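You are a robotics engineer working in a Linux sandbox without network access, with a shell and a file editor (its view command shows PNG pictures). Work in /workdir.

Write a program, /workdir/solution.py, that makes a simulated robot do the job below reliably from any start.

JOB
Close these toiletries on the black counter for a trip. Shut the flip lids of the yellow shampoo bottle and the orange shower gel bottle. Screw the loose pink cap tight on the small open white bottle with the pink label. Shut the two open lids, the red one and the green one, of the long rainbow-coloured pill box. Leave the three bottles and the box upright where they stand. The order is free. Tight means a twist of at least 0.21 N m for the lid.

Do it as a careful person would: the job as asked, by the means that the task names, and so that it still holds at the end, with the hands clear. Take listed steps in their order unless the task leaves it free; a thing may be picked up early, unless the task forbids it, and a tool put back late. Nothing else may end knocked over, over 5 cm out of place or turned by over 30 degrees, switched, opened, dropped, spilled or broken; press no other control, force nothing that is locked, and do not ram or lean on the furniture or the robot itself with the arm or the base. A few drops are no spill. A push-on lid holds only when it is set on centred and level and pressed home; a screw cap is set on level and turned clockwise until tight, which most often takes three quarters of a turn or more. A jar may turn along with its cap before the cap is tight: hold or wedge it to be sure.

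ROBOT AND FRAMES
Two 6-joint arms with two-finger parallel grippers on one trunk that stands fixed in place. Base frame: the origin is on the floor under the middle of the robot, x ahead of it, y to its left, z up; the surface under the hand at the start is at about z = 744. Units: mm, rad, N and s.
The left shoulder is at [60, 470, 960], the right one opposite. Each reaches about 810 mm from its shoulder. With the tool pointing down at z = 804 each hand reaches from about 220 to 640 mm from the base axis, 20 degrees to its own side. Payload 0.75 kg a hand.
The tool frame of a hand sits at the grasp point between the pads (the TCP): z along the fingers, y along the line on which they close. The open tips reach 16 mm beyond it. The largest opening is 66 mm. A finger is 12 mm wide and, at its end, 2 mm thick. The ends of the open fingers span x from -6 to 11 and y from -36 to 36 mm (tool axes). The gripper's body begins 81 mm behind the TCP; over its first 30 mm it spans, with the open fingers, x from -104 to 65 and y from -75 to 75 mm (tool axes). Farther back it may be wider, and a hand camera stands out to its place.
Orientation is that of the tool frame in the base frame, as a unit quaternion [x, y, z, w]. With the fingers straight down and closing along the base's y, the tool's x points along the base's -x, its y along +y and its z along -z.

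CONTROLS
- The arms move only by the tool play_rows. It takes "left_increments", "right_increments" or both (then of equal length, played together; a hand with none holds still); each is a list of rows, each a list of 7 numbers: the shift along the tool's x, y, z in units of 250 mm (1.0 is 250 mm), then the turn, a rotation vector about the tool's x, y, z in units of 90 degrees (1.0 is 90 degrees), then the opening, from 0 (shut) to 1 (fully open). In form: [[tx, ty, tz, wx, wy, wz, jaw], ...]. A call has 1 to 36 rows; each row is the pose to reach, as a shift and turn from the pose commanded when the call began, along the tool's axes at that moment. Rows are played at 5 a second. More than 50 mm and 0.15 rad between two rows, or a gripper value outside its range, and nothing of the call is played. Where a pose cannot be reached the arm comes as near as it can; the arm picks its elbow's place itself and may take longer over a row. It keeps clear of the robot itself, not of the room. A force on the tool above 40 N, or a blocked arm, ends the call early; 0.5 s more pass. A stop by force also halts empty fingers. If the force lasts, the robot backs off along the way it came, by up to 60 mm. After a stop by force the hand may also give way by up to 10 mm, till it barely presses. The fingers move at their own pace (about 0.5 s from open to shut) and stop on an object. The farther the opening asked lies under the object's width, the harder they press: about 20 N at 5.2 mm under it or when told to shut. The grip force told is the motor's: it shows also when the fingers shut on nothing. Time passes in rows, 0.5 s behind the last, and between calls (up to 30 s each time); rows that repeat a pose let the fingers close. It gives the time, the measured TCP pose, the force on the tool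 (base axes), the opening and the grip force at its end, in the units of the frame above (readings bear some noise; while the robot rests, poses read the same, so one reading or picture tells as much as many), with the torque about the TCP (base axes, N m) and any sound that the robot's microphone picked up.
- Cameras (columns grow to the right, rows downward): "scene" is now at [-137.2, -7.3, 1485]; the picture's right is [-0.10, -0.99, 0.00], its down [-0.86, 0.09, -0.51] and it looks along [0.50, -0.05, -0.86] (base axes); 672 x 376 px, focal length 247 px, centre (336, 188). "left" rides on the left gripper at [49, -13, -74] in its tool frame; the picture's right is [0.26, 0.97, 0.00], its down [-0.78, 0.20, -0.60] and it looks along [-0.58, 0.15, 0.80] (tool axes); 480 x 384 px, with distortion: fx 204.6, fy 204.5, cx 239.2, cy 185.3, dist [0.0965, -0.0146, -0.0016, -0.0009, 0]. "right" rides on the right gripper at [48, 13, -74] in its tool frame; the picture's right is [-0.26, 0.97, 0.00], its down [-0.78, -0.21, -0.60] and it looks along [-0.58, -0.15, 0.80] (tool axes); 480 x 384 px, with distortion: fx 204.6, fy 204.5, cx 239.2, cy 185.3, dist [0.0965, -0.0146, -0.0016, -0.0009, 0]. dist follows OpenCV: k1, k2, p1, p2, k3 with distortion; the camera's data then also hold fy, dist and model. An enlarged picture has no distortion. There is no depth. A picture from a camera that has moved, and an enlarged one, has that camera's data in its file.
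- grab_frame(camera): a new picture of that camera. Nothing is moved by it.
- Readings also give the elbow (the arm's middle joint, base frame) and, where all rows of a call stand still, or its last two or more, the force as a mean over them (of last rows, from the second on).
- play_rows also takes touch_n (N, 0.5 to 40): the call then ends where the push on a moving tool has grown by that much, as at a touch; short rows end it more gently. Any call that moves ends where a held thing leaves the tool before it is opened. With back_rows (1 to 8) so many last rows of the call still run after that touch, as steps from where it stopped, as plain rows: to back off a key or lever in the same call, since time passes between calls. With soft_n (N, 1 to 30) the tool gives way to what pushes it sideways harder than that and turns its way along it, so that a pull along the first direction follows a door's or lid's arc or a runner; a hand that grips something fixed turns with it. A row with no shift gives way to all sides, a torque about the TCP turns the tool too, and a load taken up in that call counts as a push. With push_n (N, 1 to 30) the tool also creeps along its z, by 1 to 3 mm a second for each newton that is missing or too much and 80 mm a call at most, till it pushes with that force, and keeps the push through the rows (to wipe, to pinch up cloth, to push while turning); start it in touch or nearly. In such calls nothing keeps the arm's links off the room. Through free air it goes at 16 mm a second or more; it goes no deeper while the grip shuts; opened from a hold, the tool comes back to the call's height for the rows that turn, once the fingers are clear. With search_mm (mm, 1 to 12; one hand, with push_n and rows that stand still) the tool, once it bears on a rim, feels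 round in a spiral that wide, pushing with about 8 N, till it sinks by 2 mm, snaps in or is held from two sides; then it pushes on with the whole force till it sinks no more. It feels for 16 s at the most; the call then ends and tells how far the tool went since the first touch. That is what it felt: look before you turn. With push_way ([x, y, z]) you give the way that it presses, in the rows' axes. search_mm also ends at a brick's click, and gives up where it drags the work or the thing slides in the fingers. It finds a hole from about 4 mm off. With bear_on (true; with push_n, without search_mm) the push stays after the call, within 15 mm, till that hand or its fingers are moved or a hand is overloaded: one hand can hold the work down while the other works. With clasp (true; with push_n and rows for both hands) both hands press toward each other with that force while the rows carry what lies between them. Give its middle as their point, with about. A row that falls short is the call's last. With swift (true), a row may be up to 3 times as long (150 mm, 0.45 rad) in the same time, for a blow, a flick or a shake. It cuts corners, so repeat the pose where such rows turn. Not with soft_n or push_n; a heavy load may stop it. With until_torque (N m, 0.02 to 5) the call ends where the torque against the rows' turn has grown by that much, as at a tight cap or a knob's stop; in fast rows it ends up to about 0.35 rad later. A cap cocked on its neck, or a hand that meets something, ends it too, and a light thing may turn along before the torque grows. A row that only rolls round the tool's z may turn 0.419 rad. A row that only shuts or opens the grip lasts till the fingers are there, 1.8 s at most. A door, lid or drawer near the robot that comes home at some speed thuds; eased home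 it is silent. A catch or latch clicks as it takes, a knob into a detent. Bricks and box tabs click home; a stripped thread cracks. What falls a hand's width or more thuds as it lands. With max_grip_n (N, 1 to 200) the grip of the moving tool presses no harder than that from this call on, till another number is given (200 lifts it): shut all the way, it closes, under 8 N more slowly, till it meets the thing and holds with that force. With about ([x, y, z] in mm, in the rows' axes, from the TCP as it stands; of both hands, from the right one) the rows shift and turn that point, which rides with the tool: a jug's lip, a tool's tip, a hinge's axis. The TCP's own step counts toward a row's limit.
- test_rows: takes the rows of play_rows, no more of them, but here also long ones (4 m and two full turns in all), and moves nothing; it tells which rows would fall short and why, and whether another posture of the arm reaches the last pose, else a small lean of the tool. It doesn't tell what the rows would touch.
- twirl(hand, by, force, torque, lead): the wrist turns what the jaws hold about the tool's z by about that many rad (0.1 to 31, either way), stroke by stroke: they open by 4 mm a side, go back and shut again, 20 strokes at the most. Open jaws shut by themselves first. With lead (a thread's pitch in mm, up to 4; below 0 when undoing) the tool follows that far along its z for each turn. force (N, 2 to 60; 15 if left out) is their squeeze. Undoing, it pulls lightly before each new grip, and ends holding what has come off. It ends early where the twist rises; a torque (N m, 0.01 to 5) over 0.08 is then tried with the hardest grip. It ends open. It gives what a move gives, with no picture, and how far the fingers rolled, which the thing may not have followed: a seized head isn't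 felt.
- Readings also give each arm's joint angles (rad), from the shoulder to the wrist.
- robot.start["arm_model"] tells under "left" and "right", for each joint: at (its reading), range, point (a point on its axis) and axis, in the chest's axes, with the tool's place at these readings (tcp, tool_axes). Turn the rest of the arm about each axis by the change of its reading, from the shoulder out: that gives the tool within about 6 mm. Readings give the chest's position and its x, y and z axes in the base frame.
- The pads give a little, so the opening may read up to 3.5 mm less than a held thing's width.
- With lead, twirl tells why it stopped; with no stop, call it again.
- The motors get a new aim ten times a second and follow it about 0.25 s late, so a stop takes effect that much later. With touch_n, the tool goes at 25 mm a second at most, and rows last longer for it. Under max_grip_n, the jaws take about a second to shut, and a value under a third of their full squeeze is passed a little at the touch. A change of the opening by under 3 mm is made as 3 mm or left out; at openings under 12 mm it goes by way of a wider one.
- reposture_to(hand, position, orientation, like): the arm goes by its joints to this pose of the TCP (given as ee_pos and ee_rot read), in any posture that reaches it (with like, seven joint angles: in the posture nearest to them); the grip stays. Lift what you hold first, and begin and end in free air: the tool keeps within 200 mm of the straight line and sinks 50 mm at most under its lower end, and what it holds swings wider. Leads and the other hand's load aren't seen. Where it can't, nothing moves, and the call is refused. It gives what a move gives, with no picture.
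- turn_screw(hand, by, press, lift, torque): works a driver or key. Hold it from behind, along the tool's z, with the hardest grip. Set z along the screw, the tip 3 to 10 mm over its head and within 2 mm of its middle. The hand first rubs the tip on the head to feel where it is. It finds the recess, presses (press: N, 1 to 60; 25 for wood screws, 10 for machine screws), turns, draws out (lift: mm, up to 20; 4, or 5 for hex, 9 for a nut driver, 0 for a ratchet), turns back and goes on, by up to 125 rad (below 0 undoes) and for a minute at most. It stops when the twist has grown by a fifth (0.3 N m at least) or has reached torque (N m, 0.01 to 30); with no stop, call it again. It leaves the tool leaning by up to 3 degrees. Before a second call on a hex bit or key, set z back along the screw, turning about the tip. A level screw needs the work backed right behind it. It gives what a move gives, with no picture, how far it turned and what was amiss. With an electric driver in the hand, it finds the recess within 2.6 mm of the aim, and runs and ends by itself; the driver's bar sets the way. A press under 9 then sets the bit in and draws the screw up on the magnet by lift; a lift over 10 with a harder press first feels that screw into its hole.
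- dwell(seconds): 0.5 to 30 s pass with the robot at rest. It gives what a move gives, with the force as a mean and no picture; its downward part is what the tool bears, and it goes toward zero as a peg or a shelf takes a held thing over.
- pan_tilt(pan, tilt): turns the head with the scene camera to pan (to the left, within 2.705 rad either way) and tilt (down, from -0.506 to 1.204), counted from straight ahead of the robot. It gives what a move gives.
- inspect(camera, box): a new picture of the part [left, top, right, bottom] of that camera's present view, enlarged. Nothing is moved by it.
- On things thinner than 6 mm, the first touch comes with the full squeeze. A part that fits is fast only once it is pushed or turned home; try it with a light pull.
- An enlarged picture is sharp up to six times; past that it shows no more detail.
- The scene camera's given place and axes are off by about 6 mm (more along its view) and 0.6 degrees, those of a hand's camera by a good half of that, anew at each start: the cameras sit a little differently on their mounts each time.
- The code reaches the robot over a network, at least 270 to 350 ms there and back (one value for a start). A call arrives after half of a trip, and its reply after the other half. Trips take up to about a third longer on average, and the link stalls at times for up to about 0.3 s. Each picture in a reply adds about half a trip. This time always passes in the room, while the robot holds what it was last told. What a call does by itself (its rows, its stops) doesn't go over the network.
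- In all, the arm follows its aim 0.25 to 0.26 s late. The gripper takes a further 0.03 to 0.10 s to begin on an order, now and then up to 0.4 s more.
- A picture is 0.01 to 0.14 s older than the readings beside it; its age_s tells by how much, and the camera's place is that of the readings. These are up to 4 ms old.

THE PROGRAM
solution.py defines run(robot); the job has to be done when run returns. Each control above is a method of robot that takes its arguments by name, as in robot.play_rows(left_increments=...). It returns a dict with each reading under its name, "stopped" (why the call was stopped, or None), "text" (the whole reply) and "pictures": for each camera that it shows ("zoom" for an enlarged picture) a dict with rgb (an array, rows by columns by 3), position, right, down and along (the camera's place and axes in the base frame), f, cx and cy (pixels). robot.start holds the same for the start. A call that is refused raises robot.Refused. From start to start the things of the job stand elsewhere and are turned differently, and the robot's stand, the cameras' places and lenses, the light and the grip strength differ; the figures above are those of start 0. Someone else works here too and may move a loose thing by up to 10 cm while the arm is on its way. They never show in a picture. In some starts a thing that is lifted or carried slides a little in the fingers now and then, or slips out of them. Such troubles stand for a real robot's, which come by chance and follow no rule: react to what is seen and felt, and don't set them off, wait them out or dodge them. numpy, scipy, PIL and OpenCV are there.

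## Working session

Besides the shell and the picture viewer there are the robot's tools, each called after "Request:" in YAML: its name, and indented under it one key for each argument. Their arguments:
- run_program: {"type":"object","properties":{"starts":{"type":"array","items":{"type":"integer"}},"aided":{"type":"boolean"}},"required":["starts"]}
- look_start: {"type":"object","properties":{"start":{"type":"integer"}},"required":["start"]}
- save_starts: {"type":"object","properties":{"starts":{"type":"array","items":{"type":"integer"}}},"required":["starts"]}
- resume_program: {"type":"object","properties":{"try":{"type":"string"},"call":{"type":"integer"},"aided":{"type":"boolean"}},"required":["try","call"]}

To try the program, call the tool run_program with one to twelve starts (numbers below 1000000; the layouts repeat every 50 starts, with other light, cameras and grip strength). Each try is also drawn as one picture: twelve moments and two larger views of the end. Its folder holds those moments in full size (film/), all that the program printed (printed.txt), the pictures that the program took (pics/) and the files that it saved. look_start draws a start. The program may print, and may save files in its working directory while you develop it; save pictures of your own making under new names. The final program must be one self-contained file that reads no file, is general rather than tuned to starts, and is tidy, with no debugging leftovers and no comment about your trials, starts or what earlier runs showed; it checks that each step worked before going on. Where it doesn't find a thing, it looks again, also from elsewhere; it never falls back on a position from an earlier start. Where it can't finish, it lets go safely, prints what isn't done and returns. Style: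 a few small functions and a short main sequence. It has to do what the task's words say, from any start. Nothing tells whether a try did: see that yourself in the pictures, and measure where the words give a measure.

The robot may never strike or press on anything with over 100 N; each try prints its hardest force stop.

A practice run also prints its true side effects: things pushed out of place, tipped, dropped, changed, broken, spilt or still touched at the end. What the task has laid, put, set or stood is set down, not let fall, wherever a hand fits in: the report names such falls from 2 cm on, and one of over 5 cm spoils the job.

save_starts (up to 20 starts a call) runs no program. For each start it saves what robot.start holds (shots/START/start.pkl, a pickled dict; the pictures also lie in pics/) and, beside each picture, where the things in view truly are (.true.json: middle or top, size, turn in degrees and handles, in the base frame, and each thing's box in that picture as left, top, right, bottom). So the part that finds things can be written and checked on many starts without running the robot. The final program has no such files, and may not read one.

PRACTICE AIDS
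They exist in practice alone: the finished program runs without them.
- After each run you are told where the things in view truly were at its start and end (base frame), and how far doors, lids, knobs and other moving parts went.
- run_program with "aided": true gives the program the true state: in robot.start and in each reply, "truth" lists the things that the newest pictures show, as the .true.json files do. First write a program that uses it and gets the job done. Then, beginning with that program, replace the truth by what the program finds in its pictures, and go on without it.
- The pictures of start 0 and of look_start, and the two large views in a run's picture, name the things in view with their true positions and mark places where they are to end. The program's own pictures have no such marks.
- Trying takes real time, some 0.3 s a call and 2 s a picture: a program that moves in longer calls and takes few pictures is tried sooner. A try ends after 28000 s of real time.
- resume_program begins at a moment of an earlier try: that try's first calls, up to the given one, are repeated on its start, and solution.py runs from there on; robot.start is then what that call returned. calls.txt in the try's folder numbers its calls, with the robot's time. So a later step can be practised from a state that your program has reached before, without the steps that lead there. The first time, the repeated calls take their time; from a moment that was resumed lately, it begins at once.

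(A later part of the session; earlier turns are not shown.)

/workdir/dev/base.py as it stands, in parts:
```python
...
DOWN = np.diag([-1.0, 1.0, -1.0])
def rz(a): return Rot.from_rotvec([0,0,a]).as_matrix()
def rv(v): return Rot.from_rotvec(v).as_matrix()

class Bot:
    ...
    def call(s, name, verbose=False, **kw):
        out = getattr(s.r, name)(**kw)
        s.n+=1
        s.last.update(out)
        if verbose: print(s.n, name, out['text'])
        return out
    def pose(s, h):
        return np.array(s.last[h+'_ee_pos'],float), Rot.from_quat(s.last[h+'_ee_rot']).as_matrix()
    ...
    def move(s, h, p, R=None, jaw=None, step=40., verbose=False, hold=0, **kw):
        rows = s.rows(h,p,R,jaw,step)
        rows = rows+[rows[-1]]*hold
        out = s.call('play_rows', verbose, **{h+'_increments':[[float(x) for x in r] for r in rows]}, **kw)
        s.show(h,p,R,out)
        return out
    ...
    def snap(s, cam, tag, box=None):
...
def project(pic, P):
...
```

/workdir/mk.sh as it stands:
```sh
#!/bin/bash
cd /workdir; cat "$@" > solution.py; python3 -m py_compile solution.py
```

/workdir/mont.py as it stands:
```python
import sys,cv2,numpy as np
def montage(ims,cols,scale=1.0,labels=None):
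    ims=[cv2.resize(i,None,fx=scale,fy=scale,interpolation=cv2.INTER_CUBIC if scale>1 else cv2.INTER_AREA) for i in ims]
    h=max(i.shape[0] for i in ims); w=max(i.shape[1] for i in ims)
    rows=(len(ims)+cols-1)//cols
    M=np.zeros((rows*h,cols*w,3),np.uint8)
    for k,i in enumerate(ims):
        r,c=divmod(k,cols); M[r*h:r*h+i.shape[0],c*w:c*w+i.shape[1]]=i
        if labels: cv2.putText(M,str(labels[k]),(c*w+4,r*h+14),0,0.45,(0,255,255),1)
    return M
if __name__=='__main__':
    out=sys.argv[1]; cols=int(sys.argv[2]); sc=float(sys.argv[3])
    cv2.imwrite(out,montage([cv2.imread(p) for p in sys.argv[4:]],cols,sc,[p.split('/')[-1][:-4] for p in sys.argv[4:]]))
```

```bash
cd /workdir; ls runs/003_start0 runs/003_start0/pics | head -120; head -c 2500 runs/003_start0/printed.txt; cat runs/003_start0/calls.txt | head -20; python3 mont.py tmp/m.png 3 1 runs/003_start0/v_z_*.png runs/003_start0/v_s0.png
```

```text
runs/003_start0:
calls.txt
film
film.png
pics
printed.txt
rec_l1.pkl
rec_l2.pkl
rec_l2z.pkl
rec_l3.pkl
rec_l4.pkl
rec_l5.pkl
rec_r1.pkl
rec_r2.pkl
rec_r3.pkl
rec_s0.pkl
rec_z_bot.pkl
rec_z_cap.pkl
rec_z_gel.pkl
rec_z_pill.pkl
rec_z_sh.pkl
solution.py
v_l1.png
v_l2.png
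v_l2z.png
v_l3.png
v_l4.png
v_l5.png
v_r1.png
v_r2.png
v_r3.png
v_s0.png
v_z_bot.png
v_z_cap.png
v_z_gel.png
v_z_pill.png
v_z_sh.png

runs/003_start0/pics:
000_left.json
000_left.png
000_right.json
000_right.png
000_scene.json
000_scene.png
005_scene.json
005_scene.png
006_zoom.json
006_zoom.png
007_zoom.json
007_zoom.png
008_zoom.json
008_zoom.png
009_zoom.json
009_zoom.png
010_zoom.json
010_zoom.png
014_left.json
014_left.png
016_left.json
016_left.png
017_zoom.json
017_zoom.png
020_left.json
020_left.png
024_left.json
024_left.png
026_left.json
026_left.png
031_right.json
031_right.png
035_right.json
035_right.png
038_right.json
038_right.png
<class 'list'> [{'name': 'junior shampoo bottle flip lid', 'centre': [460.0, 290.0, 958.0], 'handles': [[443.0, 290.0, 973.0]], 'moves': 'turns', 'axis': [0.0, 1.0, 0.0], 'pivot': [470.0, 290.0, 940.0], 'now': 50.0, 'shut_open': [0.0, 150.0]}, {'name': 'shower gel bottle flip lid', 'centre': [440.0, -170.0, 938.0], 'handles': [[423.0, -170.0, 952.0]], 'moves': 'turns', 'axis': [0.0, 1.0, 0.0], 'pivot': [450.0, -170.0, 921.0], 'now': 50.0, 'shut_open': [0.0, 150.0]}, {'name': 'polish remover bottle', 'centre': [408.0, -47.0, 810.0], 'size': [48.0, 48.0, 133.0], 'yaw': 97.0, 'tilt': 0, 'foot_top_z': [744.0, 87
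['Refused', 'start']
1 play_rows clock: 2.7
left_ee_pos: [303.5, 449.4, 1097.1]
left_ee_rot: [0.0, 1.0, -0.008, -0.004]
left_force: [13.2, -1.2, 7.5]
left_moment: [0.08, -0.31, 0.06]
left_width: 66.0
left_grip_force: 0.0
left_joint angles: [0.072, -0.368, 0.0, 1.82, 0.016, 1.696, 0.072]
left_elbow: [8.1, 473.9, 1260.8]
right_ee_pos: [258.4, -131.2, 1109.9]
right_ee_rot: [-0.001, 1.0, -0.004, -0.003]
right_force: [-0.7, -0.7, -0.9]
right_moment: [0.01, -0.01, 0.0]
right_width: 66.0
right_grip_force: 0.0
right_joint angles: [1.04, 0.141, 0.0, 1.225, 0.002, 1.787, 1.038]
right_elbow: [111.0, -382.8, 1249.1]
left joints allow a turn about the tool's z of: [2.967, -2.967]
chest position: [0.2, 0.1, 960.0]
chest axes: [[1.0, 0.0, 0.0], [0.0, 1.0, 0.0], [0.0, 0.0, 1.0]]
head pan, tilt: [-0.105, 1.04]
#1 t=2.7 left [ 303.5  449.4 1097.1] err [ 3.5 -0.6 -2.9] rot [-0.9  0.5  0. ] F [13.2, -1.2, 7.5] M [0.08, -0.31, 0.06] w 66.0 0.0 
dict_keys(['stopped', 'text', 'clock', 'left_ee_pos', 'left_ee_rot', 'left_force', 'left_moment', 'left_width', 'left_grip_force', 'left_joint angles', 'left_elbow', 'right_ee_pos', 'right_ee_rot', 'right_force', 'right_moment', 'right_width', 'right_grip_force', 'right_joint angles', 'right_elbow', "left joints allow a turn about the tool's z of", 'chest position', 'chest axes', 'head pan, tilt', 'truth', 'pictures']) []
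#2 t=5.4 right [ 301.5 -448.9 1098.3] err [ 1.5  1.1 -1.7] rot [0.7 0.9 0.1] F [11.7, 1.1, 8.7] M [-0.09, 0.31, -0.05] w 66.0 0.1 
3 pan_tilt clock: 6.9
left_ee_pos: [302.6, 451.0, 1096.6]
left_ee_rot: [-0.002, 1.0, -0.009, -0.004]
left_force: [10.8, -2.2, 4.5]
left_moment: [0.09, -0.25, 0.1]
left_width: 66.0
left_grip_force: 0.1
left_joint angles: [0.065, -0.37, 0.0, 1.824, 0.017, 1.696, 0.068]
left_elbow: [7.0, 473.0, 1261.2]
right_ee_pos: [301.1, -450.9, 1098.0]
right_ee_rot: [0.001, 1.0, 0.006, -0.008]
right_fo1 2.7 s play_rows
2 5.4 s play_rows
3 6.9 s pan_tilt
4 7.3 s grab_frame
5 7.9 s inspect
6 8.4 s inspect
7 9.0 s inspect
8 9.6 s inspect
9 10.2 s inspect
10 13.3 s play_rows
11 15.0 s play_rows
12 15.3 s grab_frame
13 17.2 s play_rows
14 17.6 s grab_frame
15 18.1 s inspect
16 20.1 s play_rows
17 20.5 s grab_frame
18 23.0 s play_rows
19 25.1 s play_rows
20 25.5 s grab_frame
```

View /workdir/tmp/m.png

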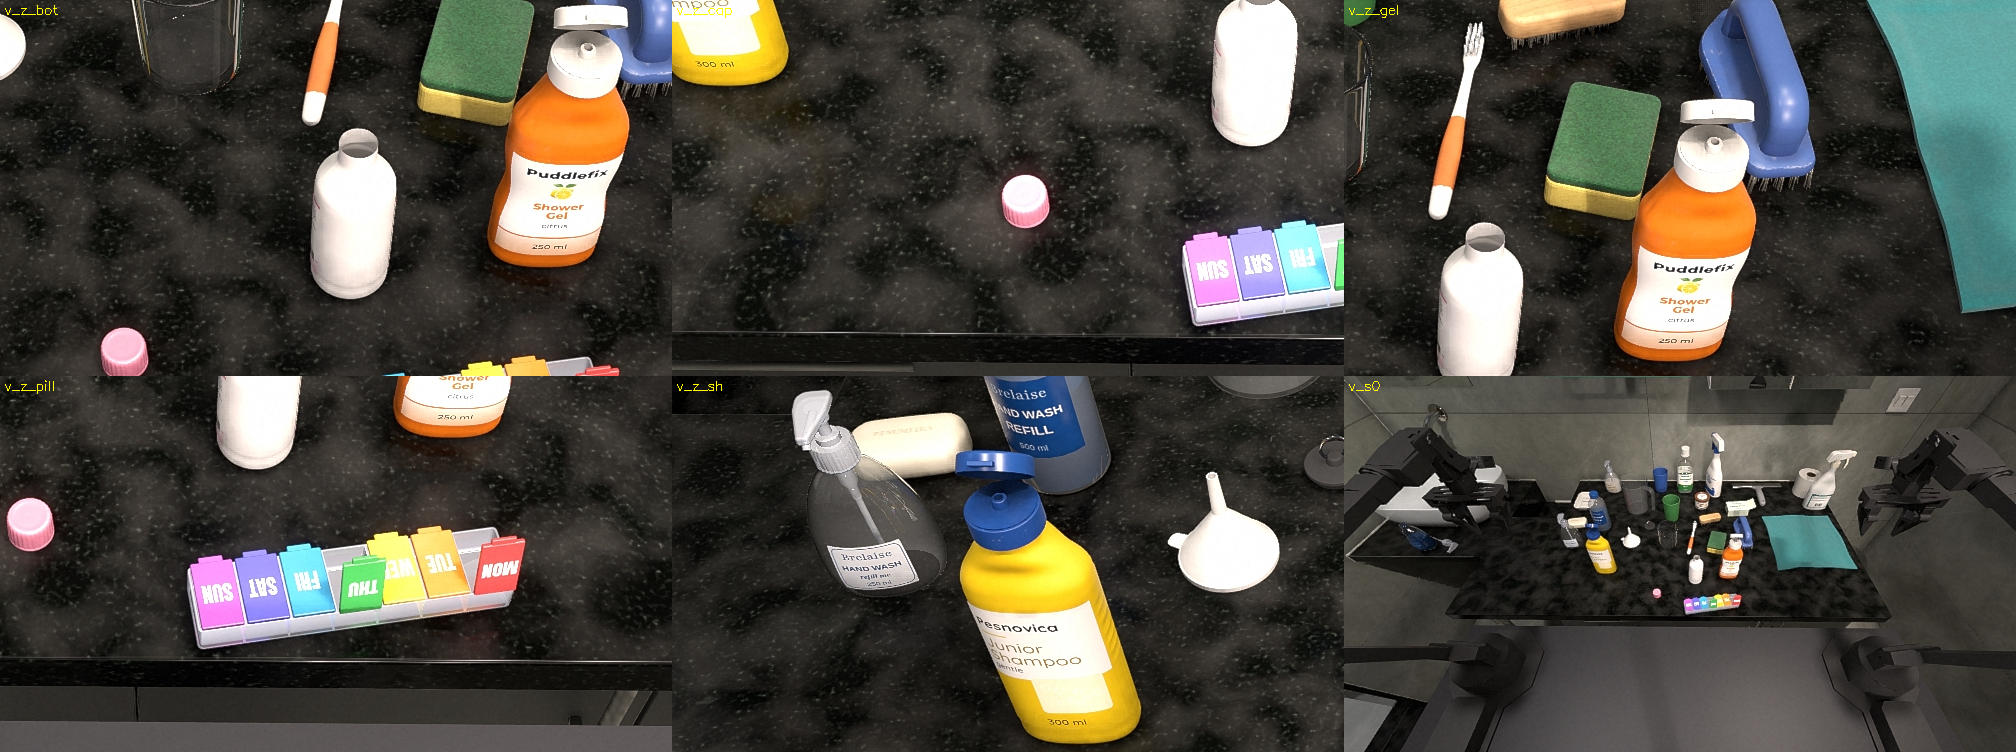

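```bash
cd /workdir; python3 mont.py tmp/m.png 3 1.3 runs/003_start0/v_{l1,l2,l2z,l3,l4,l5,r1,r2,r3}.png
```

```text
(no output)
```

View /workdir/tmp/m.png

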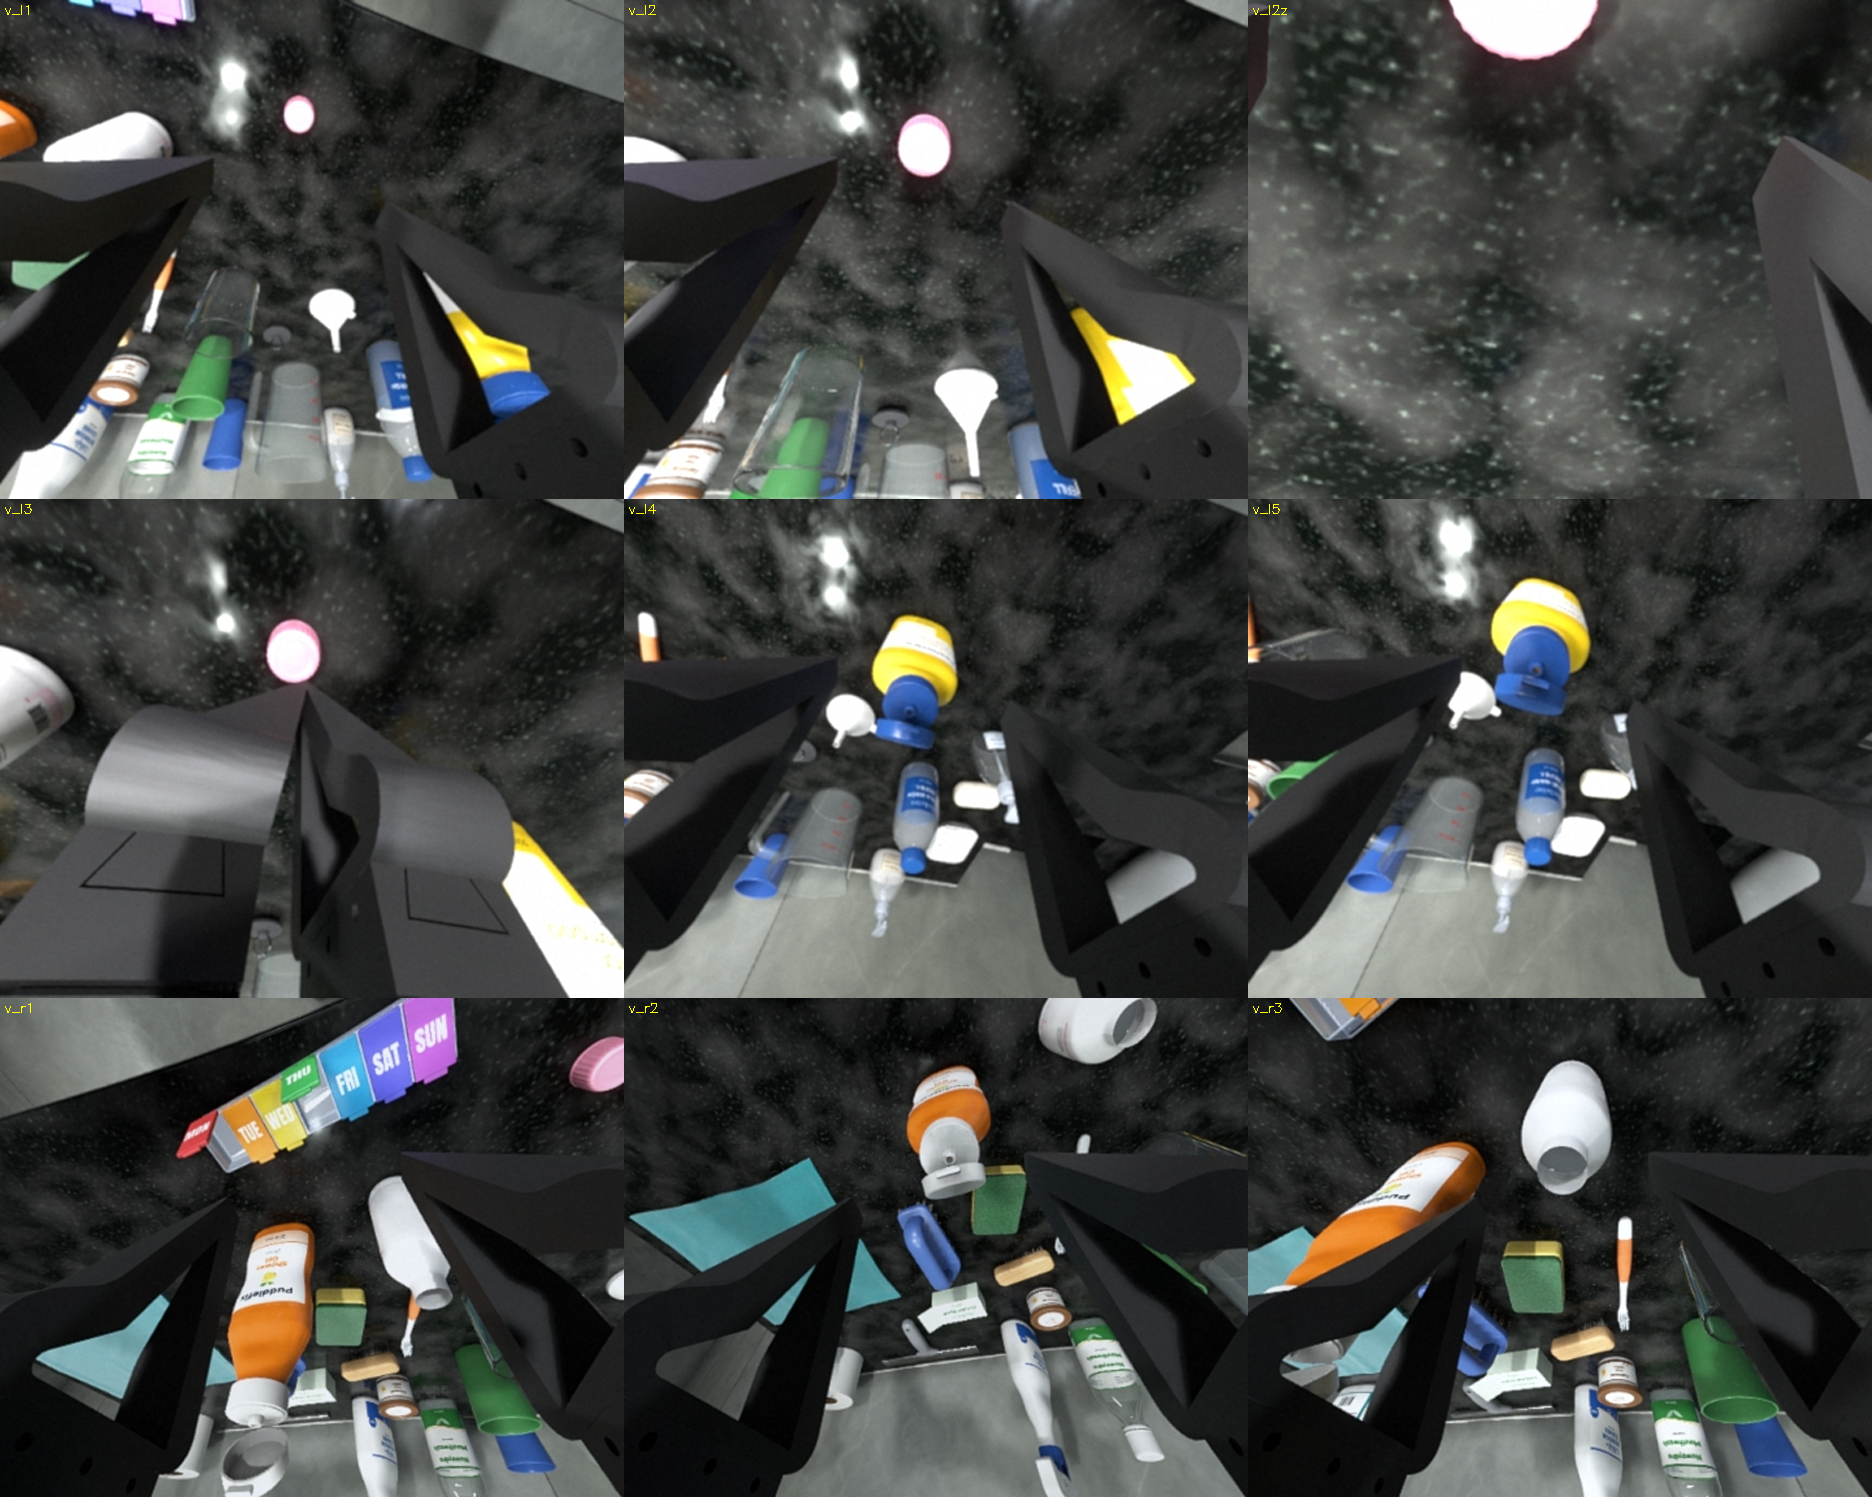

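```bash
cd /workdir; cat > dev/an1.py <<'E'
import sys; sys.path.insert(0,'dev')
from base import *
sys.path.insert(0,'.')
from mont import montage
D='runs/003_start0/'
def ld(t): return pickle.load(open(D+'rec_%s.pkl'%t,'rb'))
def ortho(pic,x0,x1,y0,y1,res=1.0,z=744):
    X,Y=np.meshgrid(np.arange(x1,x0,-res),np.arange(y1,y0,-res),indexing='ij')
    P=np.stack([X,Y,np.full_like(X,z)],-1).reshape(-1,3)
    uv=project(pic,P).astype(np.float32).reshape(*X.shape,2)
    return cv2.remap(pic['rgb'][:,:,::-1].copy(),uv[...,0],uv[...,1],cv2.INTER_LINEAR)
ims=[]
for t in ['z_cap','z_bot','s0','l1','l2','r1','r3','l4']:
    r=ld(t); print(t,{k:v for k,v in r['pic'].items() if k!='rgb'})
    im=ortho(r['pic'],200.,620.,-200.,250.)
    im=np.clip(im*2.0,0,255).astype(np.uint8)
    cv2.circle(im,(250-90,620-340),14,(0,255,0),1)
    cv2.circle(im,(250+47,620-408),24,(0,255,0),1)
    ims.append(im)
cv2.imwrite('tmp/m.png',montage(ims,4,1.0))
E
python3 dev/an1.py
```

```text
z_cap {'position': array([-127.8,    0. , 1495.5]), 'right': array([ 0.0011, -1.    ,  0.    ]), 'down': array([-0.7829, -0.0009, -0.6221]), 'along': array([ 6.221e-01,  7.000e-04, -7.829e-01]), 'f': 1453.4, 'cx': 488.8, 'cy': 29.4, 'age_s': 0.03}
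z_bot {'position': array([-127.8,    0. , 1495.5]), 'right': array([ 0.0011, -1.    ,  0.    ]), 'down': array([-0.7829, -0.0009, -0.6221]), 'along': array([ 6.221e-01,  7.000e-04, -7.829e-01]), 'f': 1453.4, 'cx': 259.6, 'cy': 182.1, 'age_s': 0.04}
s0 {'position': array([-127.8,    0. , 1495.5]), 'right': array([ 0.0011, -1.    ,  0.    ]), 'down': array([-0.7829, -0.0009, -0.6221]), 'along': array([ 6.221e-01,  7.000e-04, -7.829e-01]), 'f': 247.4, 'cx': 336.0, 'cy': 188.0, 'age_s': 0.035}
l1 {'position': array([ 282.1,   72.7, 1023.9]), 'right': array([-0.2528,  0.9675, -0.0012]), 'down': array([0.7719, 0.2025, 0.6026]), 'along': array([ 0.5833,  0.1515, -0.798 ]), 'f': 204.6, 'cx': 239.2, 'cy': 185.3, 'fy': 204.5, 'dist': array([ 0.0965, -0.0146, -0.0016, -0.0009,  0.    ]), 'model': 'radial', 'age_s': 0.04}
l2 {'position': array([292.5,  75. , 896.8]), 'right': array([-0.2613,  0.9652, -0.0123]), 'down': array([0.768 , 0.2156, 0.6031]), 'along': array([ 0.5848,  0.1481, -0.7976]), 'f': 204.6, 'cx': 239.2, 'cy': 185.3, 'fy': 204.5, 'dist': array([ 0.0965, -0.0146, -0.0016, -0.0009,  0.    ]), 'model': 'radial', 'age_s': 0.018}
r1 {'position': array([248.9, -83. , 979.2]), 'right': array([0.2552, 0.9668, 0.0069]), 'down': array([ 0.7698, -0.2075,  0.6037]), 'along': array([ 0.585 , -0.1487, -0.7972]), 'f': 204.6, 'cx': 239.2, 'cy': 185.3, 'fy': 204.5, 'dist': array([ 0.0965, -0.0146, -0.0016, -0.0009,  0.    ]), 'model': 'radial', 'age_s': 0.048}
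r3 {'position': array([361.5, -30.9, 978.4]), 'right': array([ 0.2586,  0.9657, -0.0259]), 'down': array([ 0.7853, -0.1946,  0.5878]), 'along': array([ 0.5625, -0.1724, -0.8086]), 'f': 204.6, 'cx': 239.2, 'cy': 185.3, 'fy': 204.5, 'dist': array([ 0.0965, -0.0146, -0.0016, -0.0009,  0.    ]), 'model': 'radial', 'age_s': 0.038}
l4 {'position': array([ 351.5,  276.7, 1107.4]), 'right': array([-0.2541,  0.9668, -0.0251]), 'down': array([0.7725, 0.2185, 0.5962]), 'along': array([ 0.5819,  0.1321, -0.8024]), 'f': 204.6, 'cx': 239.2, 'cy': 185.3, 'fy': 204.5, 'dist': array([ 0.0965, -0.0146, -0.0016, -0.0009,  0.    ]), 'model': 'radial', 'age_s': 0.038}
```

View /workdir/tmp/m.png

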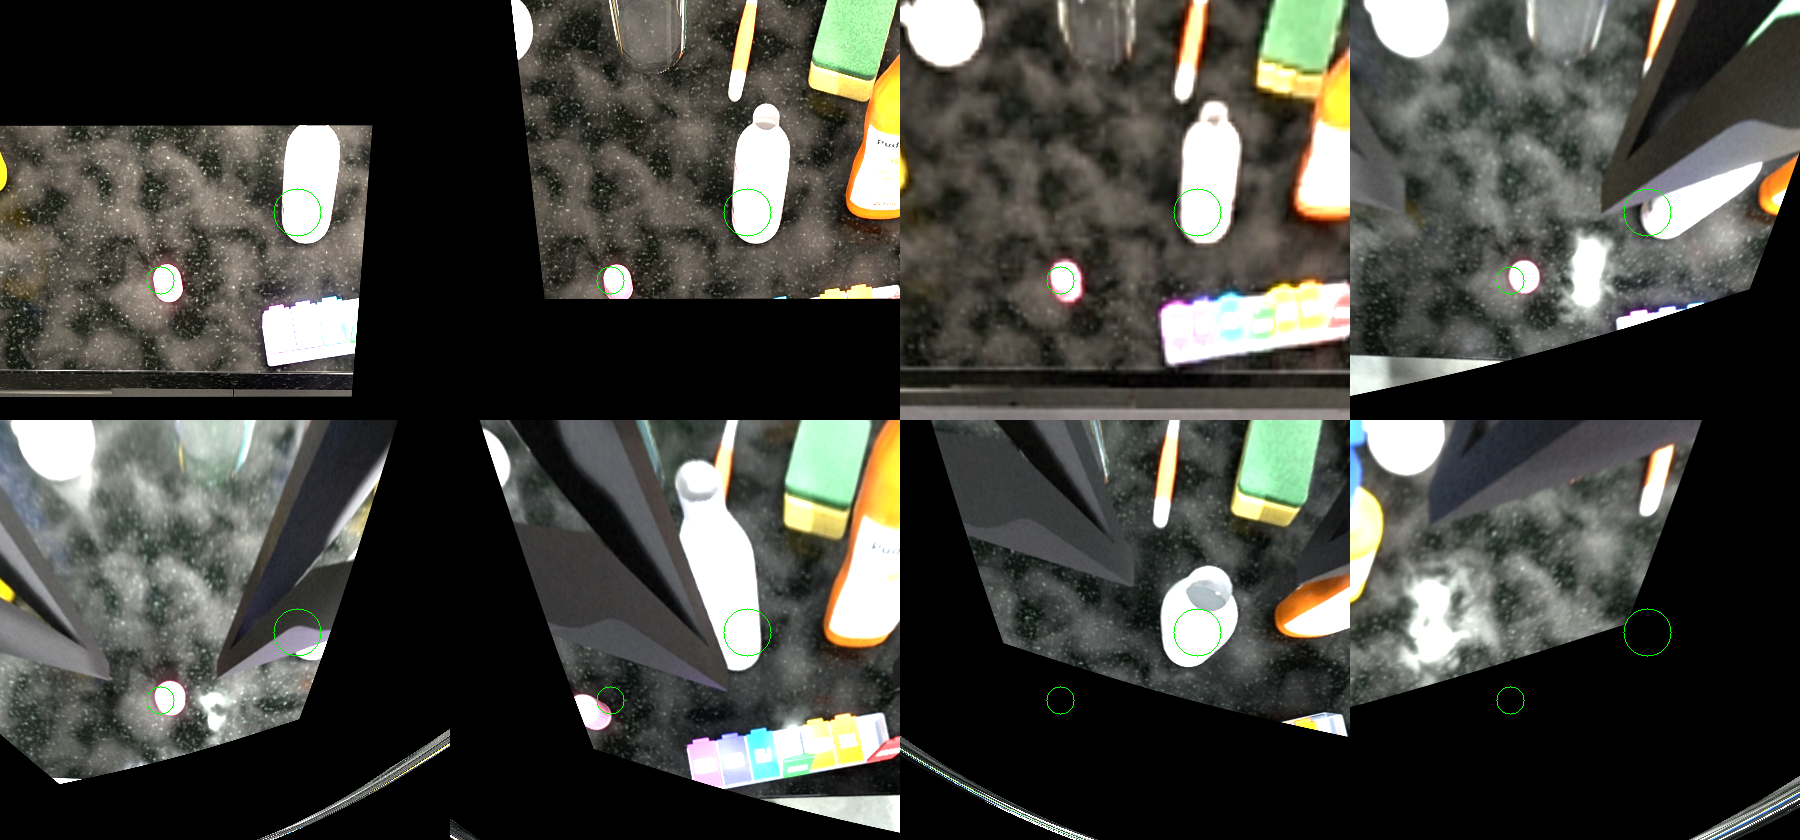

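```bash
cd /workdir; cat >> dev/base.py <<'E'

def tool_R(az, pitch, roll=0.0):
    """tool z points toward azimuth az, pitch below the horizontal; roll 0: camera on the lower/near side (as DOWN)"""
    return rz(az)@rv([0,-(np.pi/2-pitch),0])@DOWN@rz(roll)

def tiles(b, tag, x0=190,x1=760,y0=-480,y1=520, zoom=4):
    pic=b.snap('scene',tag+'_full')
    uv=project(pic,np.array([[x,y,744.] for x in (x0,x1) for y in (y0,y1)]))
    lo,hi=uv.min(0),uv.max(0); w,h=672//zoom,376//zoom
    nx,ny=int(np.ceil((hi[0]-lo[0])/w)),int(np.ceil((hi[1]-lo[1])/h))
    k=0
    for u in np.linspace(lo[0],hi[0]-w,nx):
        for v in np.linspace(lo[1],hi[1]-h,ny):
            u=int(u);v=int(v)
            b.snap('scene','%s_%d'%(tag,k),[u,v,u+w,v+h]); k+=1
E
cat > dev/e2.py <<'E'
def run(robot):
    b=Bot(robot)
    pickle.dump(robot.start,open('start.pkl','wb'))
    b.move('left',[300,520,1100],DOWN)
    b.move('right',[300,-520,1100],DOWN)
    b.call('pan_tilt',pan=0.0,tilt=0.9)
    tiles(b,'map')
    pic=b.snap('scene','s0')
    def look(tag,h,z=2.5):
        p,R=b.pose(h)
        u,v=project(pic,p-R[:,2]*70)[0]
        w,hh=336/z,188/z
        u=np.clip(u,w,671-w); v=np.clip(v,hh,375-hh)
        b.snap('scene',tag,[u-w,v-hh,u+w,v+hh])
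    for h,s in (('left',1),('right',-1)):
        k=0
        for p,R in [([300,s*200,1060],DOWN),([330,s*80,1000],DOWN),([330,s*80,1000],DOWN@rz(0.8)),([330,s*80,1000],DOWN@rz(-0.8)),([330,s*80,1000],DOWN),
                    ([400,s*60,1020],DOWN),([400,s*300,1040],DOWN),([300,s*300,1040],DOWN),([290,s*330,880],DOWN),([290,s*330,1020],DOWN),
                    ([330,s*50,1050],tool_R(-s*1.0,1.0)),([330,s*50,1050],tool_R(-s*1.0,1.0,s*1.5)),([330,s*50,1050],tool_R(-s*1.0,0.5,s*2.9)),([360,s*0,1000],tool_R(-s*1.0,0.5,s*2.9)),
                    ([330,s*50,1050],tool_R(-s*1.0,0.5,s*1.5)),([330,s*50,1050],tool_R(-s*1.0,1.0))]:
            b.move(h,p,R); b.move(h,p,R)
            b.snap(h,'%s%02d'%(h[0],k)); k+=1
        if h=='left':
            for j,roll in enumerate([0,np.pi/2,2.9]):
                for jaw in (1,0.4):
                    R=tool_R(-np.pi/2,0.0,roll)
                    b.move(h,[200,-50,1130],R,jaw=jaw); b.move(h,[200,-50,1130],R,hold=2)
                    look('g%d_%d'%(j,jaw*10),h)
            b.move(h,[200,-50,1130],tool_R(-np.pi/2,0.0,0),jaw=1)
        b.move(h,[300,s*200,1100],DOWN)
        b.move(h,[300,s*520,1100],DOWN)
E
./mk.sh dev/base.py dev/e2.py
```

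```text
(no output)
```

Request:
run_program:
  starts: [0,1]
  aided: true

```text
start 0: the program ran to its end; ended at 183 s after 128 calls; force stops 0; side effects: none; picture: runs/004_start0/film.png
truly, at the start (base frame, mm): junior shampoo bottle flip lid middle [460.0, 290.0, 958.0], turned to 50.0 degrees (shut 0.0, open 150.0); shower gel bottle flip lid middle [440.0, -170.0, 938.0], turned to 50.0 degrees (shut 0.0, open 150.0); polish remover bottle middle [408.0, -47.0, 810.0], turned 97.0 degrees; flip middle [292.0, -178.0, 789.0], turned to 80.0 degrees (shut 0.0, open 125.0); flip middle [279.0, -101.0, 789.0], turned to 80.0 degrees (shut 0.0, open 125.0); lid middle [340.0, 90.0, 753.0], turned -90.0 degrees; flip middle [285.0, -21.0, 768.0], turned to -0.0 degrees (shut 0.0, open 125.0); shower gel bottle middle [430.0, -170.0, 832.0], turned -90.0 degrees; flip middle [290.0, -47.0, 768.0], turned to -0.0 degrees (shut 0.0, open 125.0); flip middle [302.0, -124.0, 768.0], turned to -0.0 degrees (shut 0.0, open 125.0); flip middle [306.0, -149.0, 768.0], turned to -0.0 degrees (shut 0.0, open 125.0); flip middle [294.0, -72.0, 768.0], turned to -0.0 degrees (shut 0.0, open 125.0); pill box middle [297.0, -98.0, 755.0], turned 99.0 degrees; junior shampoo bottle middle [450.0, 290.0, 841.0], turned -90.0 degrees; tumbler middle [590.0, 60.0, 790.0], turned -90.0 degrees
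truly, at the end (base frame, mm): junior shampoo bottle flip lid middle [460.0, 290.0, 958.0], turned to 50.0 degrees (shut 0.0, open 150.0); shower gel bottle flip lid middle [440.0, -170.0, 938.0], turned to 50.0 degrees (shut 0.0, open 150.0); polish remover bottle middle [408.0, -47.0, 810.0], turned 97.0 degrees; flip middle [292.0, -178.0, 789.0], turned to 80.0 degrees (shut 0.0, open 125.0); flip middle [279.0, -101.0, 789.0], turned to 80.0 degrees (shut 0.0, open 125.0); spare pump head middle [572.0, 449.0, 895.0], slid to -0.0 (shut 0.0, open 11.0); junior shampoo bottle middle [450.0, 290.0, 841.0], turned -90.0 degrees; spare pump middle [580.0, 450.0, 813.0], turned -82.0 degrees; clear spare bottle middle [580.0, 450.0, 805.0], turned -82.0 degrees
truly, parts that move: junior shampoo bottle flip lid turns from 0 (shut) to 150 (open) degrees: 50 at the start, 50 to 50 on the way, 50 at the end; shower gel bottle flip lid turns from 0 (shut) to 150 (open) degrees: 50 at the start, 50 to 50 on the way, 50 at the end; flip turns from 0 (shut) to 125 (open) degrees: 80 at the start, 80 to 80 on the way, 80 at the end; flip turns from 0 (shut) to 125 (open) degrees: 80 at the start, 80 to 80 on the way, 80 at the end; flip turns from 0 (shut) to 125 (open) degrees: -0 at the start, -0 to -0 on the way, -0 at the end; flip turns from 0 (shut) to 125 (open) degrees: -0 at the start, -0 to -0 on the way, -0 at the end; flip turns from 0 (shut) to 125 (open) degrees: -0 at the start, -0 to -0 on the way, -0 at the end; flip turns from 0 (shut) to 125 (open) degrees: -0 at the start, -0 to -0 on the way, -0 at the end
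#103 t=143.5 right [ 291.2 -327.   885. ] err [1.2 3.  5. ] rot [ 0.5 -0.5  0.1] F [1.4, 2.3, 6.3] M [-0.23, 0.24, 0.03] w 66.0 0.0 
#104 t=144.6 right [ 289.7 -330.2  878.3] err [-0.3 -0.2 -1.7] rot [ 0.  -0.5  0.1] F [1.7, 1.5, 6.5] M [-0.1, 0.38, -0.05] w 66.0 0.0 
#106 t=146.9 right [ 288.5 -331.2 1007.4] err [ -1.5  -1.2 -12.6] rot [-1.1  1.8 -0.2] F [0.1, 1.3, -8.3] M [0.09, -0.28, 0.01] w 66.0 0.0 
#107 t=148.0 right [ 290.5 -330.4 1020.7] err [ 0.5 -0.4  0.7] rot [ 0.   0.2 -0.2] F [0.1, -0.3, -8.6] M [0.24, -0.29, 0.03] w 66.0 0.0 
#109 t=151.6 right [ 329.8  -54.7 1059.7] err [-0.2 -4.7  9.7] rot [-0.1 -1.1 -0.3] F [-8.6, -12.8, -5.6] M [-0.36, 0.18, -0.05] w 66.0 0.1 
#110 t=152.8 right [ 329.   -47.2 1051.5] err [-1.   2.8  1.5] rot [ 0.3 -0.1  0.2] F [-8.3, -12.0, -4.2] M [0.02, -0.09, -0.01] w 66.0 0.1 
#112 t=156.8 right [ 329.6  -46.9 1051.5] err [-0.4  3.1  1.5] rot [0.5 0.  0.4] F [-0.7, 1.2, 2.8] M [-0.26, 0.09, -0.01] w 66.0 0.0 
#113 t=157.8 right [ 330.9  -49.1 1050.6] err [0.9 0.9 0.6] rot [-0.  -0.2  0.1] F [-0.1, 0.4, 0.4] M [0.34, -0.13, 0.06] w 66.0 0.0 
#115 t=162.0 right [ 330.6  -48.4 1038.5] err [  0.6   1.6 -11.5] rot [-1.7  0.7 -0.2] F [7.2, 14.4, 0.3] M [-0.37, 0.16, -0.01] w 66.0 0.0 
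#116 t=163.2 right [ 329.9  -50.5 1049.9] err [-0.1 -0.5 -0.1] rot [ 0.1 -0.2 -0.1] F [7.9, 12.6, 1.5] M [-0.35, 0.2, 0.04] w 66.0 0.0 
#118 t=165.1 right [ 357.7   -4.5 1009.7] err [-2.3 -4.5  9.7] rot [ 0.8 -0.3  0.1] F [-7.2, -11.7, -0.7] M [-0.4, 0.14, -0.01] w 66.0 0.0 
#119 t=166.1 right [3.610e+02 7.000e-01 9.999e+02] err [ 1.   0.7 -0.1] rot [ 0.1 -0.   0.2] F [-8.2, -12.4, 0.2] M [-0.3, 0.19, 0.02] w 66.0 0.0 
#121 t=170.1 right [ 334.9  -46.1 1041.4] err [ 4.9  3.9 -8.6] rot [-0.5  0.3 -0.3] F [8.4, 11.1, -2.4] M [0.32, -0.18, -0.02] w 66.0 0.0 
#122 t=171.2 right [ 329.8  -49.7 1050.4] err [-0.2  0.3  0.4] rot [-0.1 -0.2  0. ] F [8.7, 12.5, -1.6] M [0.09, -0.12, 0.03] w 66.0 0.0 
#124 t=175.5 right [ 323.9  -53.9 1059.2] err [-6.1 -3.9  9.2] rot [ 0.9 -0.5  0.4] F [-9.0, -12.4, -7.3] M [0.22, -0.23, 0.05] w 66.0 0.1 
#125 t=176.6 right [ 329.8  -50.4 1049.4] err [-0.2 -0.4 -0.6] rot [ 0.1  0.2 -0.1] F [-9.6, -13.3, -7.3] M [0.19, -0.11, -0.01] w 66.0 0.1 
#127 t=180.2 right [ 303.6 -195.4 1088.4] err [  3.6   4.6 -11.6] rot [-1.1  1.   0.1] F [-0.6, -0.1, -8.8] M [0.17, -0.28, 0.02] w 66.0 0.1 
#128 t=182.8 right [ 297.9 -521.3 1100.4] err [-2.1 -1.3  0.4] rot [ 2.1 -0.5 -0.5] F [2.1, 0.0, -0.6] M [-0.04, 0.05, -0.02] w 66.0 0.1

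start 1: the program ran to its end; ended at 183 s after 130 calls; force stops 0; side effects: none; picture: runs/004_start1/film.png
truly, at the start (base frame, mm): junior shampoo bottle flip lid middle [460.0, 240.0, 958.0], turned to 50.0 degrees (shut 0.0, open 150.0); shower gel bottle flip lid middle [440.0, -220.0, 938.0], turned to 50.0 degrees (shut 0.0, open 150.0); polish remover bottle middle [491.0, 8.0, 810.0], turned 117.0 degrees; flip middle [400.0, -29.0, 789.0], turned to 80.0 degrees (shut 0.0, open 125.0); flip middle [338.0, -75.0, 789.0], turned to 80.0 degrees (shut 0.0, open 125.0); junior shampoo bottle middle [450.0, 240.0, 841.0], turned -90.0 degrees; flip middle [264.0, -107.0, 768.0], turned to -0.0 degrees (shut 0.0, open 125.0); flip middle [285.0, -91.0, 768.0], turned to -0.0 degrees (shut 0.0, open 125.0); flip middle [306.0, -76.0, 768.0], turned to -0.0 degrees (shut 0.0, open 125.0); shower gel bottle middle [430.0, -220.0, 832.0], turned -90.0 degrees; flip middle [347.0, -45.0, 768.0], turned to -0.0 degrees (shut 0.0, open 125.0); flip middle [368.0, -29.0, 768.0], turned to -0.0 degrees (shut 0.0, open 125.0); pill box middle [327.0, -61.0, 755.0], turned -143.0 degrees; lid middle [340.0, 40.0, 753.0], turned -90.0 degrees; spare pump head middle [572.0, 399.0, 895.0], slid to -0.0 (shut 0.0, open 11.0); spare pump middle [580.0, 400.0, 813.0], turned -82.0 degrees
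truly, at the end (base frame, mm): junior shampoo bottle flip lid middle [460.0, 240.0, 958.0], turned to 50.0 degrees (shut 0.0, open 150.0); shower gel bottle flip lid middle [440.0, -220.0, 938.0], turned to 50.0 degrees (shut 0.0, open 150.0); polish remover bottle middle [491.0, 8.0, 810.0], turned 117.0 degrees; flip middle [400.0, -29.0, 789.0], turned to 80.0 degrees (shut 0.0, open 125.0); flip middle [338.0, -75.0, 789.0], turned to 80.0 degrees (shut 0.0, open 125.0); spare pump head middle [572.0, 399.0, 895.0], slid to -0.0 (shut 0.0, open 11.0); spare pump middle [580.0, 400.0, 813.0], turned -82.0 degrees; junior shampoo bottle middle [450.0, 240.0, 841.0], turned -90.0 degrees; shower gel bottle middle [430.0, -220.0, 832.0], turned -90.0 degrees; clear spare bottle middle [580.0, 400.0, 805.0], turned -82.0 degrees
truly, parts that move: junior shampoo bottle flip lid turns from 0 (shut) to 150 (open) degrees: 50 at the start, 50 to 50 on the way, 50 at the end; shower gel bottle flip lid turns from 0 (shut) to 150 (open) degrees: 50 at the start, 50 to 50 on the way, 50 at the end; flip turns from 0 (shut) to 125 (open) degrees: 80 at the start, 80 to 80 on the way, 80 at the end; flip turns from 0 (shut) to 125 (open) degrees: 80 at the start, 80 to 80 on the way, 80 at the end; flip turns from 0 (shut) to 125 (open) degrees: -0 at the start, -0 to -0 on the way, -0 at the end; flip turns from 0 (shut) to 125 (open) degrees: -0 at the start, -0 to -0 on the way, -0 at the end; flip turns from 0 (shut) to 125 (open) degrees: -0 at the start, -0 to -0 on the way, -0 at the end; flip turns from 0 (shut) to 125 (open) degrees: -0 at the start, -0 to -0 on the way, -0 at the end
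 
#105 t=143.6 right [ 292.3 -328.   889.2] err [2.3 2.  9.2] rot [ 0.5 -1.  -0.2] F [0.0, 1.6, 6.2] M [-0.22, 0.23, 0.0] w 66.1 0.1 
#106 t=144.6 right [ 289.7 -329.8  878.6] err [-0.3  0.2 -1.4] rot [ 0.5 -0.3 -0.1] F [-0.3, 1.0, 5.6] M [-0.21, 0.2, 0.04] w 66.1 0.1 
#108 t=147.0 right [ 289.4 -331.6 1008.1] err [ -0.6  -1.6 -11.9] rot [-1.1  2.2  0.1] F [2.7, 1.4, -9.2] M [0.33, -0.27, -0.04] w 66.1 0.1 
#109 t=148.2 right [ 290.7 -330.  1020.3] err [0.7 0.  0.3] rot [-0.1 -0.1  0.2] F [2.2, 0.4, -9.0] M [0.21, -0.16, 0.05] w 66.1 0.2 
#111 t=151.8 right [ 328.6  -54.7 1060.1] err [-1.4 -4.7 10.1] rot [-0.1 -1.  -0.7] F [-7.5, -11.9, -3.5] M [-0.35, 0.14, -0.04] w 66.1 0.1 
#112 t=152.9 right [ 328.9  -47.1 1053.2] err [-1.1  2.9  3.2] rot [ 0.2 -0.6  0.4] F [-4.7, -7.6, 0.3] M [-0.42, 0.19, -0.03] w 66.1 0.0 
#114 t=156.9 right [ 331.   -47.6 1050.7] err [1.  2.4 0.7] rot [ 0.6  0.3 -0.1] F [1.2, 3.6, 5.1] M [-0.14, 0.11, -0.01] w 66.1 0.2 
#115 t=157.9 right [ 331.5  -49.3 1048.5] err [ 1.5  0.7 -1.5] rot [0.  0.  0.1] F [1.3, 2.7, 2.4] M [0.33, -0.1, -0.01] w 66.1 0.1 
#117 t=161.9 right [ 330.4  -47.7 1036.2] err [  0.4   2.3 -13.8] rot [-2.   0.8  0.2] F [8.5, 14.7, -0.2] M [-0.31, 0.25, -0.04] w 66.1 0.1 
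#118 t=163.0 right [ 330.   -50.8 1050.2] err [ 0.  -0.8  0.2] rot [ 0.2  0.  -0.1] F [9.0, 12.1, -1.7] M [-0.09, 0.09, -0.02] w 66.1 0.1 
#120 t=164.8 right [ 357.7   -4.9 1013.2] err [-2.3 -4.9 13.2] rot [ 0.9 -0.4  0.1] F [-7.7, -11.5, 0.6] M [-0.37, 0.18, 0.0] w 66.1 0.2 
#121 t=165.9 right [3.6190e+02 9.0000e-01 1.0003e+03] err [1.9 0.9 0.3] rot [ 0.3 -0.3  0.3] F [-6.8, -12.6, 0.7] M [-0.09, 0.03, -0.01] w 66.1 0.2 
#123 t=168.4 right [ 353.5  -11.8 1002.6] err [ 23.5  38.2 -47.4] rot [-25.3 -38.6  25.7] F [9.4, 13.3, -4.7] M [0.34, -0.18, -0.08] w 66.1 0.1 
#124 t=171.2 right [ 330.3  -52.1 1053. ] err [ 0.3 -2.1  3. ] rot [ 0.2 -0.2 -0. ] F [6.7, 11.2, -2.3] M [0.3, -0.27, 0.0] w 66.1 0.0 
#126 t=175.5 right [ 325.9  -52.8 1060.3] err [-4.1 -2.8 10.3] rot [ 0.9 -0.8  0.4] F [-8.6, -12.8, -7.6] M [0.22, -0.3, 0.05] w 66.1 0.0 
#127 t=176.5 right [ 328.9  -51.  1050. ] err [-1.1 -1.   0. ] rot [ 0.1  0.2 -0.3] F [-7.8, -13.6, -6.3] M [0.32, -0.16, 0.04] w 66.1 0.0 
#129 t=180.0 right [ 303.9 -194.5 1086.7] err [  3.9   5.5 -13.3] rot [-1.   1.1  0.1] F [1.7, 1.1, -8.3] M [0.21, -0.29, 0.03] w 66.1 0.0 
#130 t=182.8 right [ 294.4 -523.1 1101.6] err [-5.6 -3.1  1.6] rot [ 1.8 -0.6 -0.5] F [-3.7, 2.5, -6.7] M [-0.13, -0.23, -0.07] w 66.1 0.2
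```

```bash
cd /workdir; ls runs; python3 mont.py tmp/m.png 3 1 runs/004_start0/v_g*.png; grep -n "left" runs/004_start0/printed.txt | sed -n 30,50p | cut -c1-170
```

```text
002_start1
003_start0
004_start0
004_start1
31:#52 t=71.5 left [ 332.3   41.2 1040.1] err [ 2.3 -8.8 -9.9] rot [ 0.8  0.3 -0.2] F [9.8, -14.6, -1.2] M [-0.27, -0.09, 0.01] w 66.0 0.1 
32:#53 t=72.6 left [ 329.6   49.9 1050.4] err [-0.4 -0.1  0.4] rot [-0.1  0.4  0.1] F [7.9, -14.5, -1.3] M [-0.2, -0.17, -0.03] w 66.0 0.1 
33:#55 t=76.5 left [ 325.6   56.6 1060.3] err [-4.4  6.6 10.3] rot [-0.7 -1.3 -0.5] F [-9.9, 13.9, -6.8] M [-0.19, -0.27, -0.05] w 66.0 0.1 
34:#56 t=77.7 left [ 330.    49.3 1049.1] err [ 0.  -0.7 -0.9] rot [-0.3  0.5  0.4] F [-11.1, 13.8, -7.6] M [-0.21, -0.19, 0.0] w 66.0 0.0 
35:#58 t=81.2 left [ 205.3  -50.6 1135. ] err [ 5.3 -0.6  5. ] rot [ 0.1 -0.4  0.5] F [0.4, 0.1, 5.7] M [0.21, -0.05, 0.12] w 66.0 0.1 
36:#59 t=82.7 left [ 200.3  -51.  1131.7] err [ 0.3 -1.   1.7] rot [-0.5 -0.1  0.3] F [0.4, -1.3, 4.4] M [0.06, 0.07, 0.1] w 66.0 0.1 
37:#61 t=84.8 left [ 197.7  -50.5 1127.8] err [-2.3 -0.5 -2.2] rot [ 0.2 -0.3 -0.4] F [-1.7, -1.2, 3.9] M [0.16, 0.04, 0.13] w 26.1 0.1 
38:#62 t=86.2 left [ 199.2  -49.9 1127. ] err [-0.8  0.1 -3. ] rot [ 0.3  0.6 -0.2] F [0.1, 1.1, 2.5] M [-0.21, -0.04, -0.26] w 26.1 0.1 
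39:#64 t=89.2 left [ 199.6  -49.8 1123.4] err [-0.4  0.2 -6.6] rot [ 1.3 52.4  0.3] F [-4.8, 6.8, -2.0] M [0.15, 0.13, 0.25] w 66.0 0.1 
40:#65 t=90.2 left [ 200.4  -49.5 1123.1] err [ 0.4  0.5 -6.9] rot [ 1.9 50.9  0.2] F [-4.9, 10.1, -4.3] M [-0.1, 0.06, -0.04] w 66.0 0.1 
41:#67 t=91.9 left [ 201.1  -49.4 1124.2] err [ 1.1  0.6 -5.8] rot [ 2.1 49.6  0.1] F [-4.4, 9.4, -4.3] M [-0.08, 0.09, -0.05] w 26.1 0.0 
42:#68 t=93.2 left [ 201.7  -49.8 1125.3] err [ 1.7  0.2 -4.7] rot [ 2.4 47.9 -0.2] F [-4.4, 8.4, -4.9] M [-0.13, 0.08, -0.11] w 26.1 0.1 
43:#70 t=96.2 left [ 202.2  -49.8 1125.1] err [ 2.2  0.2 -4.9] rot [  2.6 123.6   1.9] F [-1.6, 3.5, -3.9] M [-0.26, 0.11, -0.19] w 66.0 0.1 
44:#71 t=97.4 left [ 202.6  -49.8 1125. ] err [ 2.6  0.2 -5. ] rot [  3.7 122.1   2.4] F [-4.5, 8.3, -4.6] M [0.01, 0.06, 0.09] w 66.0 0.0 
45:#73 t=99.2 left [ 203.1  -49.7 1125. ] err [ 3.1  0.3 -5. ] rot [  4.  120.9   2.4] F [-3.9, 8.7, -4.9] M [-0.23, 0.12, -0.2] w 26.1 0.0 
46:#74 t=100.2 left [ 204.1  -49.5 1125.3] err [ 4.1  0.5 -4.7] rot [  4.4 119.3   2.7] F [-3.3, 6.7, -6.9] M [-0.24, 0.17, -0.2] w 26.1 0.1 
47:#76 t=103.2 left [ 204.   -51.4 1136.2] err [ 4.  -1.4  6.2] rot [-0.6 -1.   0.2] F [4.8, -9.5, 2.8] M [0.05, -0.14, -0.02] w 66.0 0.0 
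48:#77 t=107.9 left [ 295.7  201.3 1101.4] err [-4.3  1.3  1.4] rot [-0.7  0.2 -0.6] F [-10.6, 11.7, -10.4] M [-0.16, -0.2, -0.04] w 66.0 0.0 
49:#78 t=110.4 left [ 299.4  518.4 1097.6] err [-0.6 -1.6 -2.4] rot [-0.9  0.9  0.2] F [-1.4, -0.7, -3.9] M [-0.1, -0.12, -0.01] w 66.0 0.0 
```

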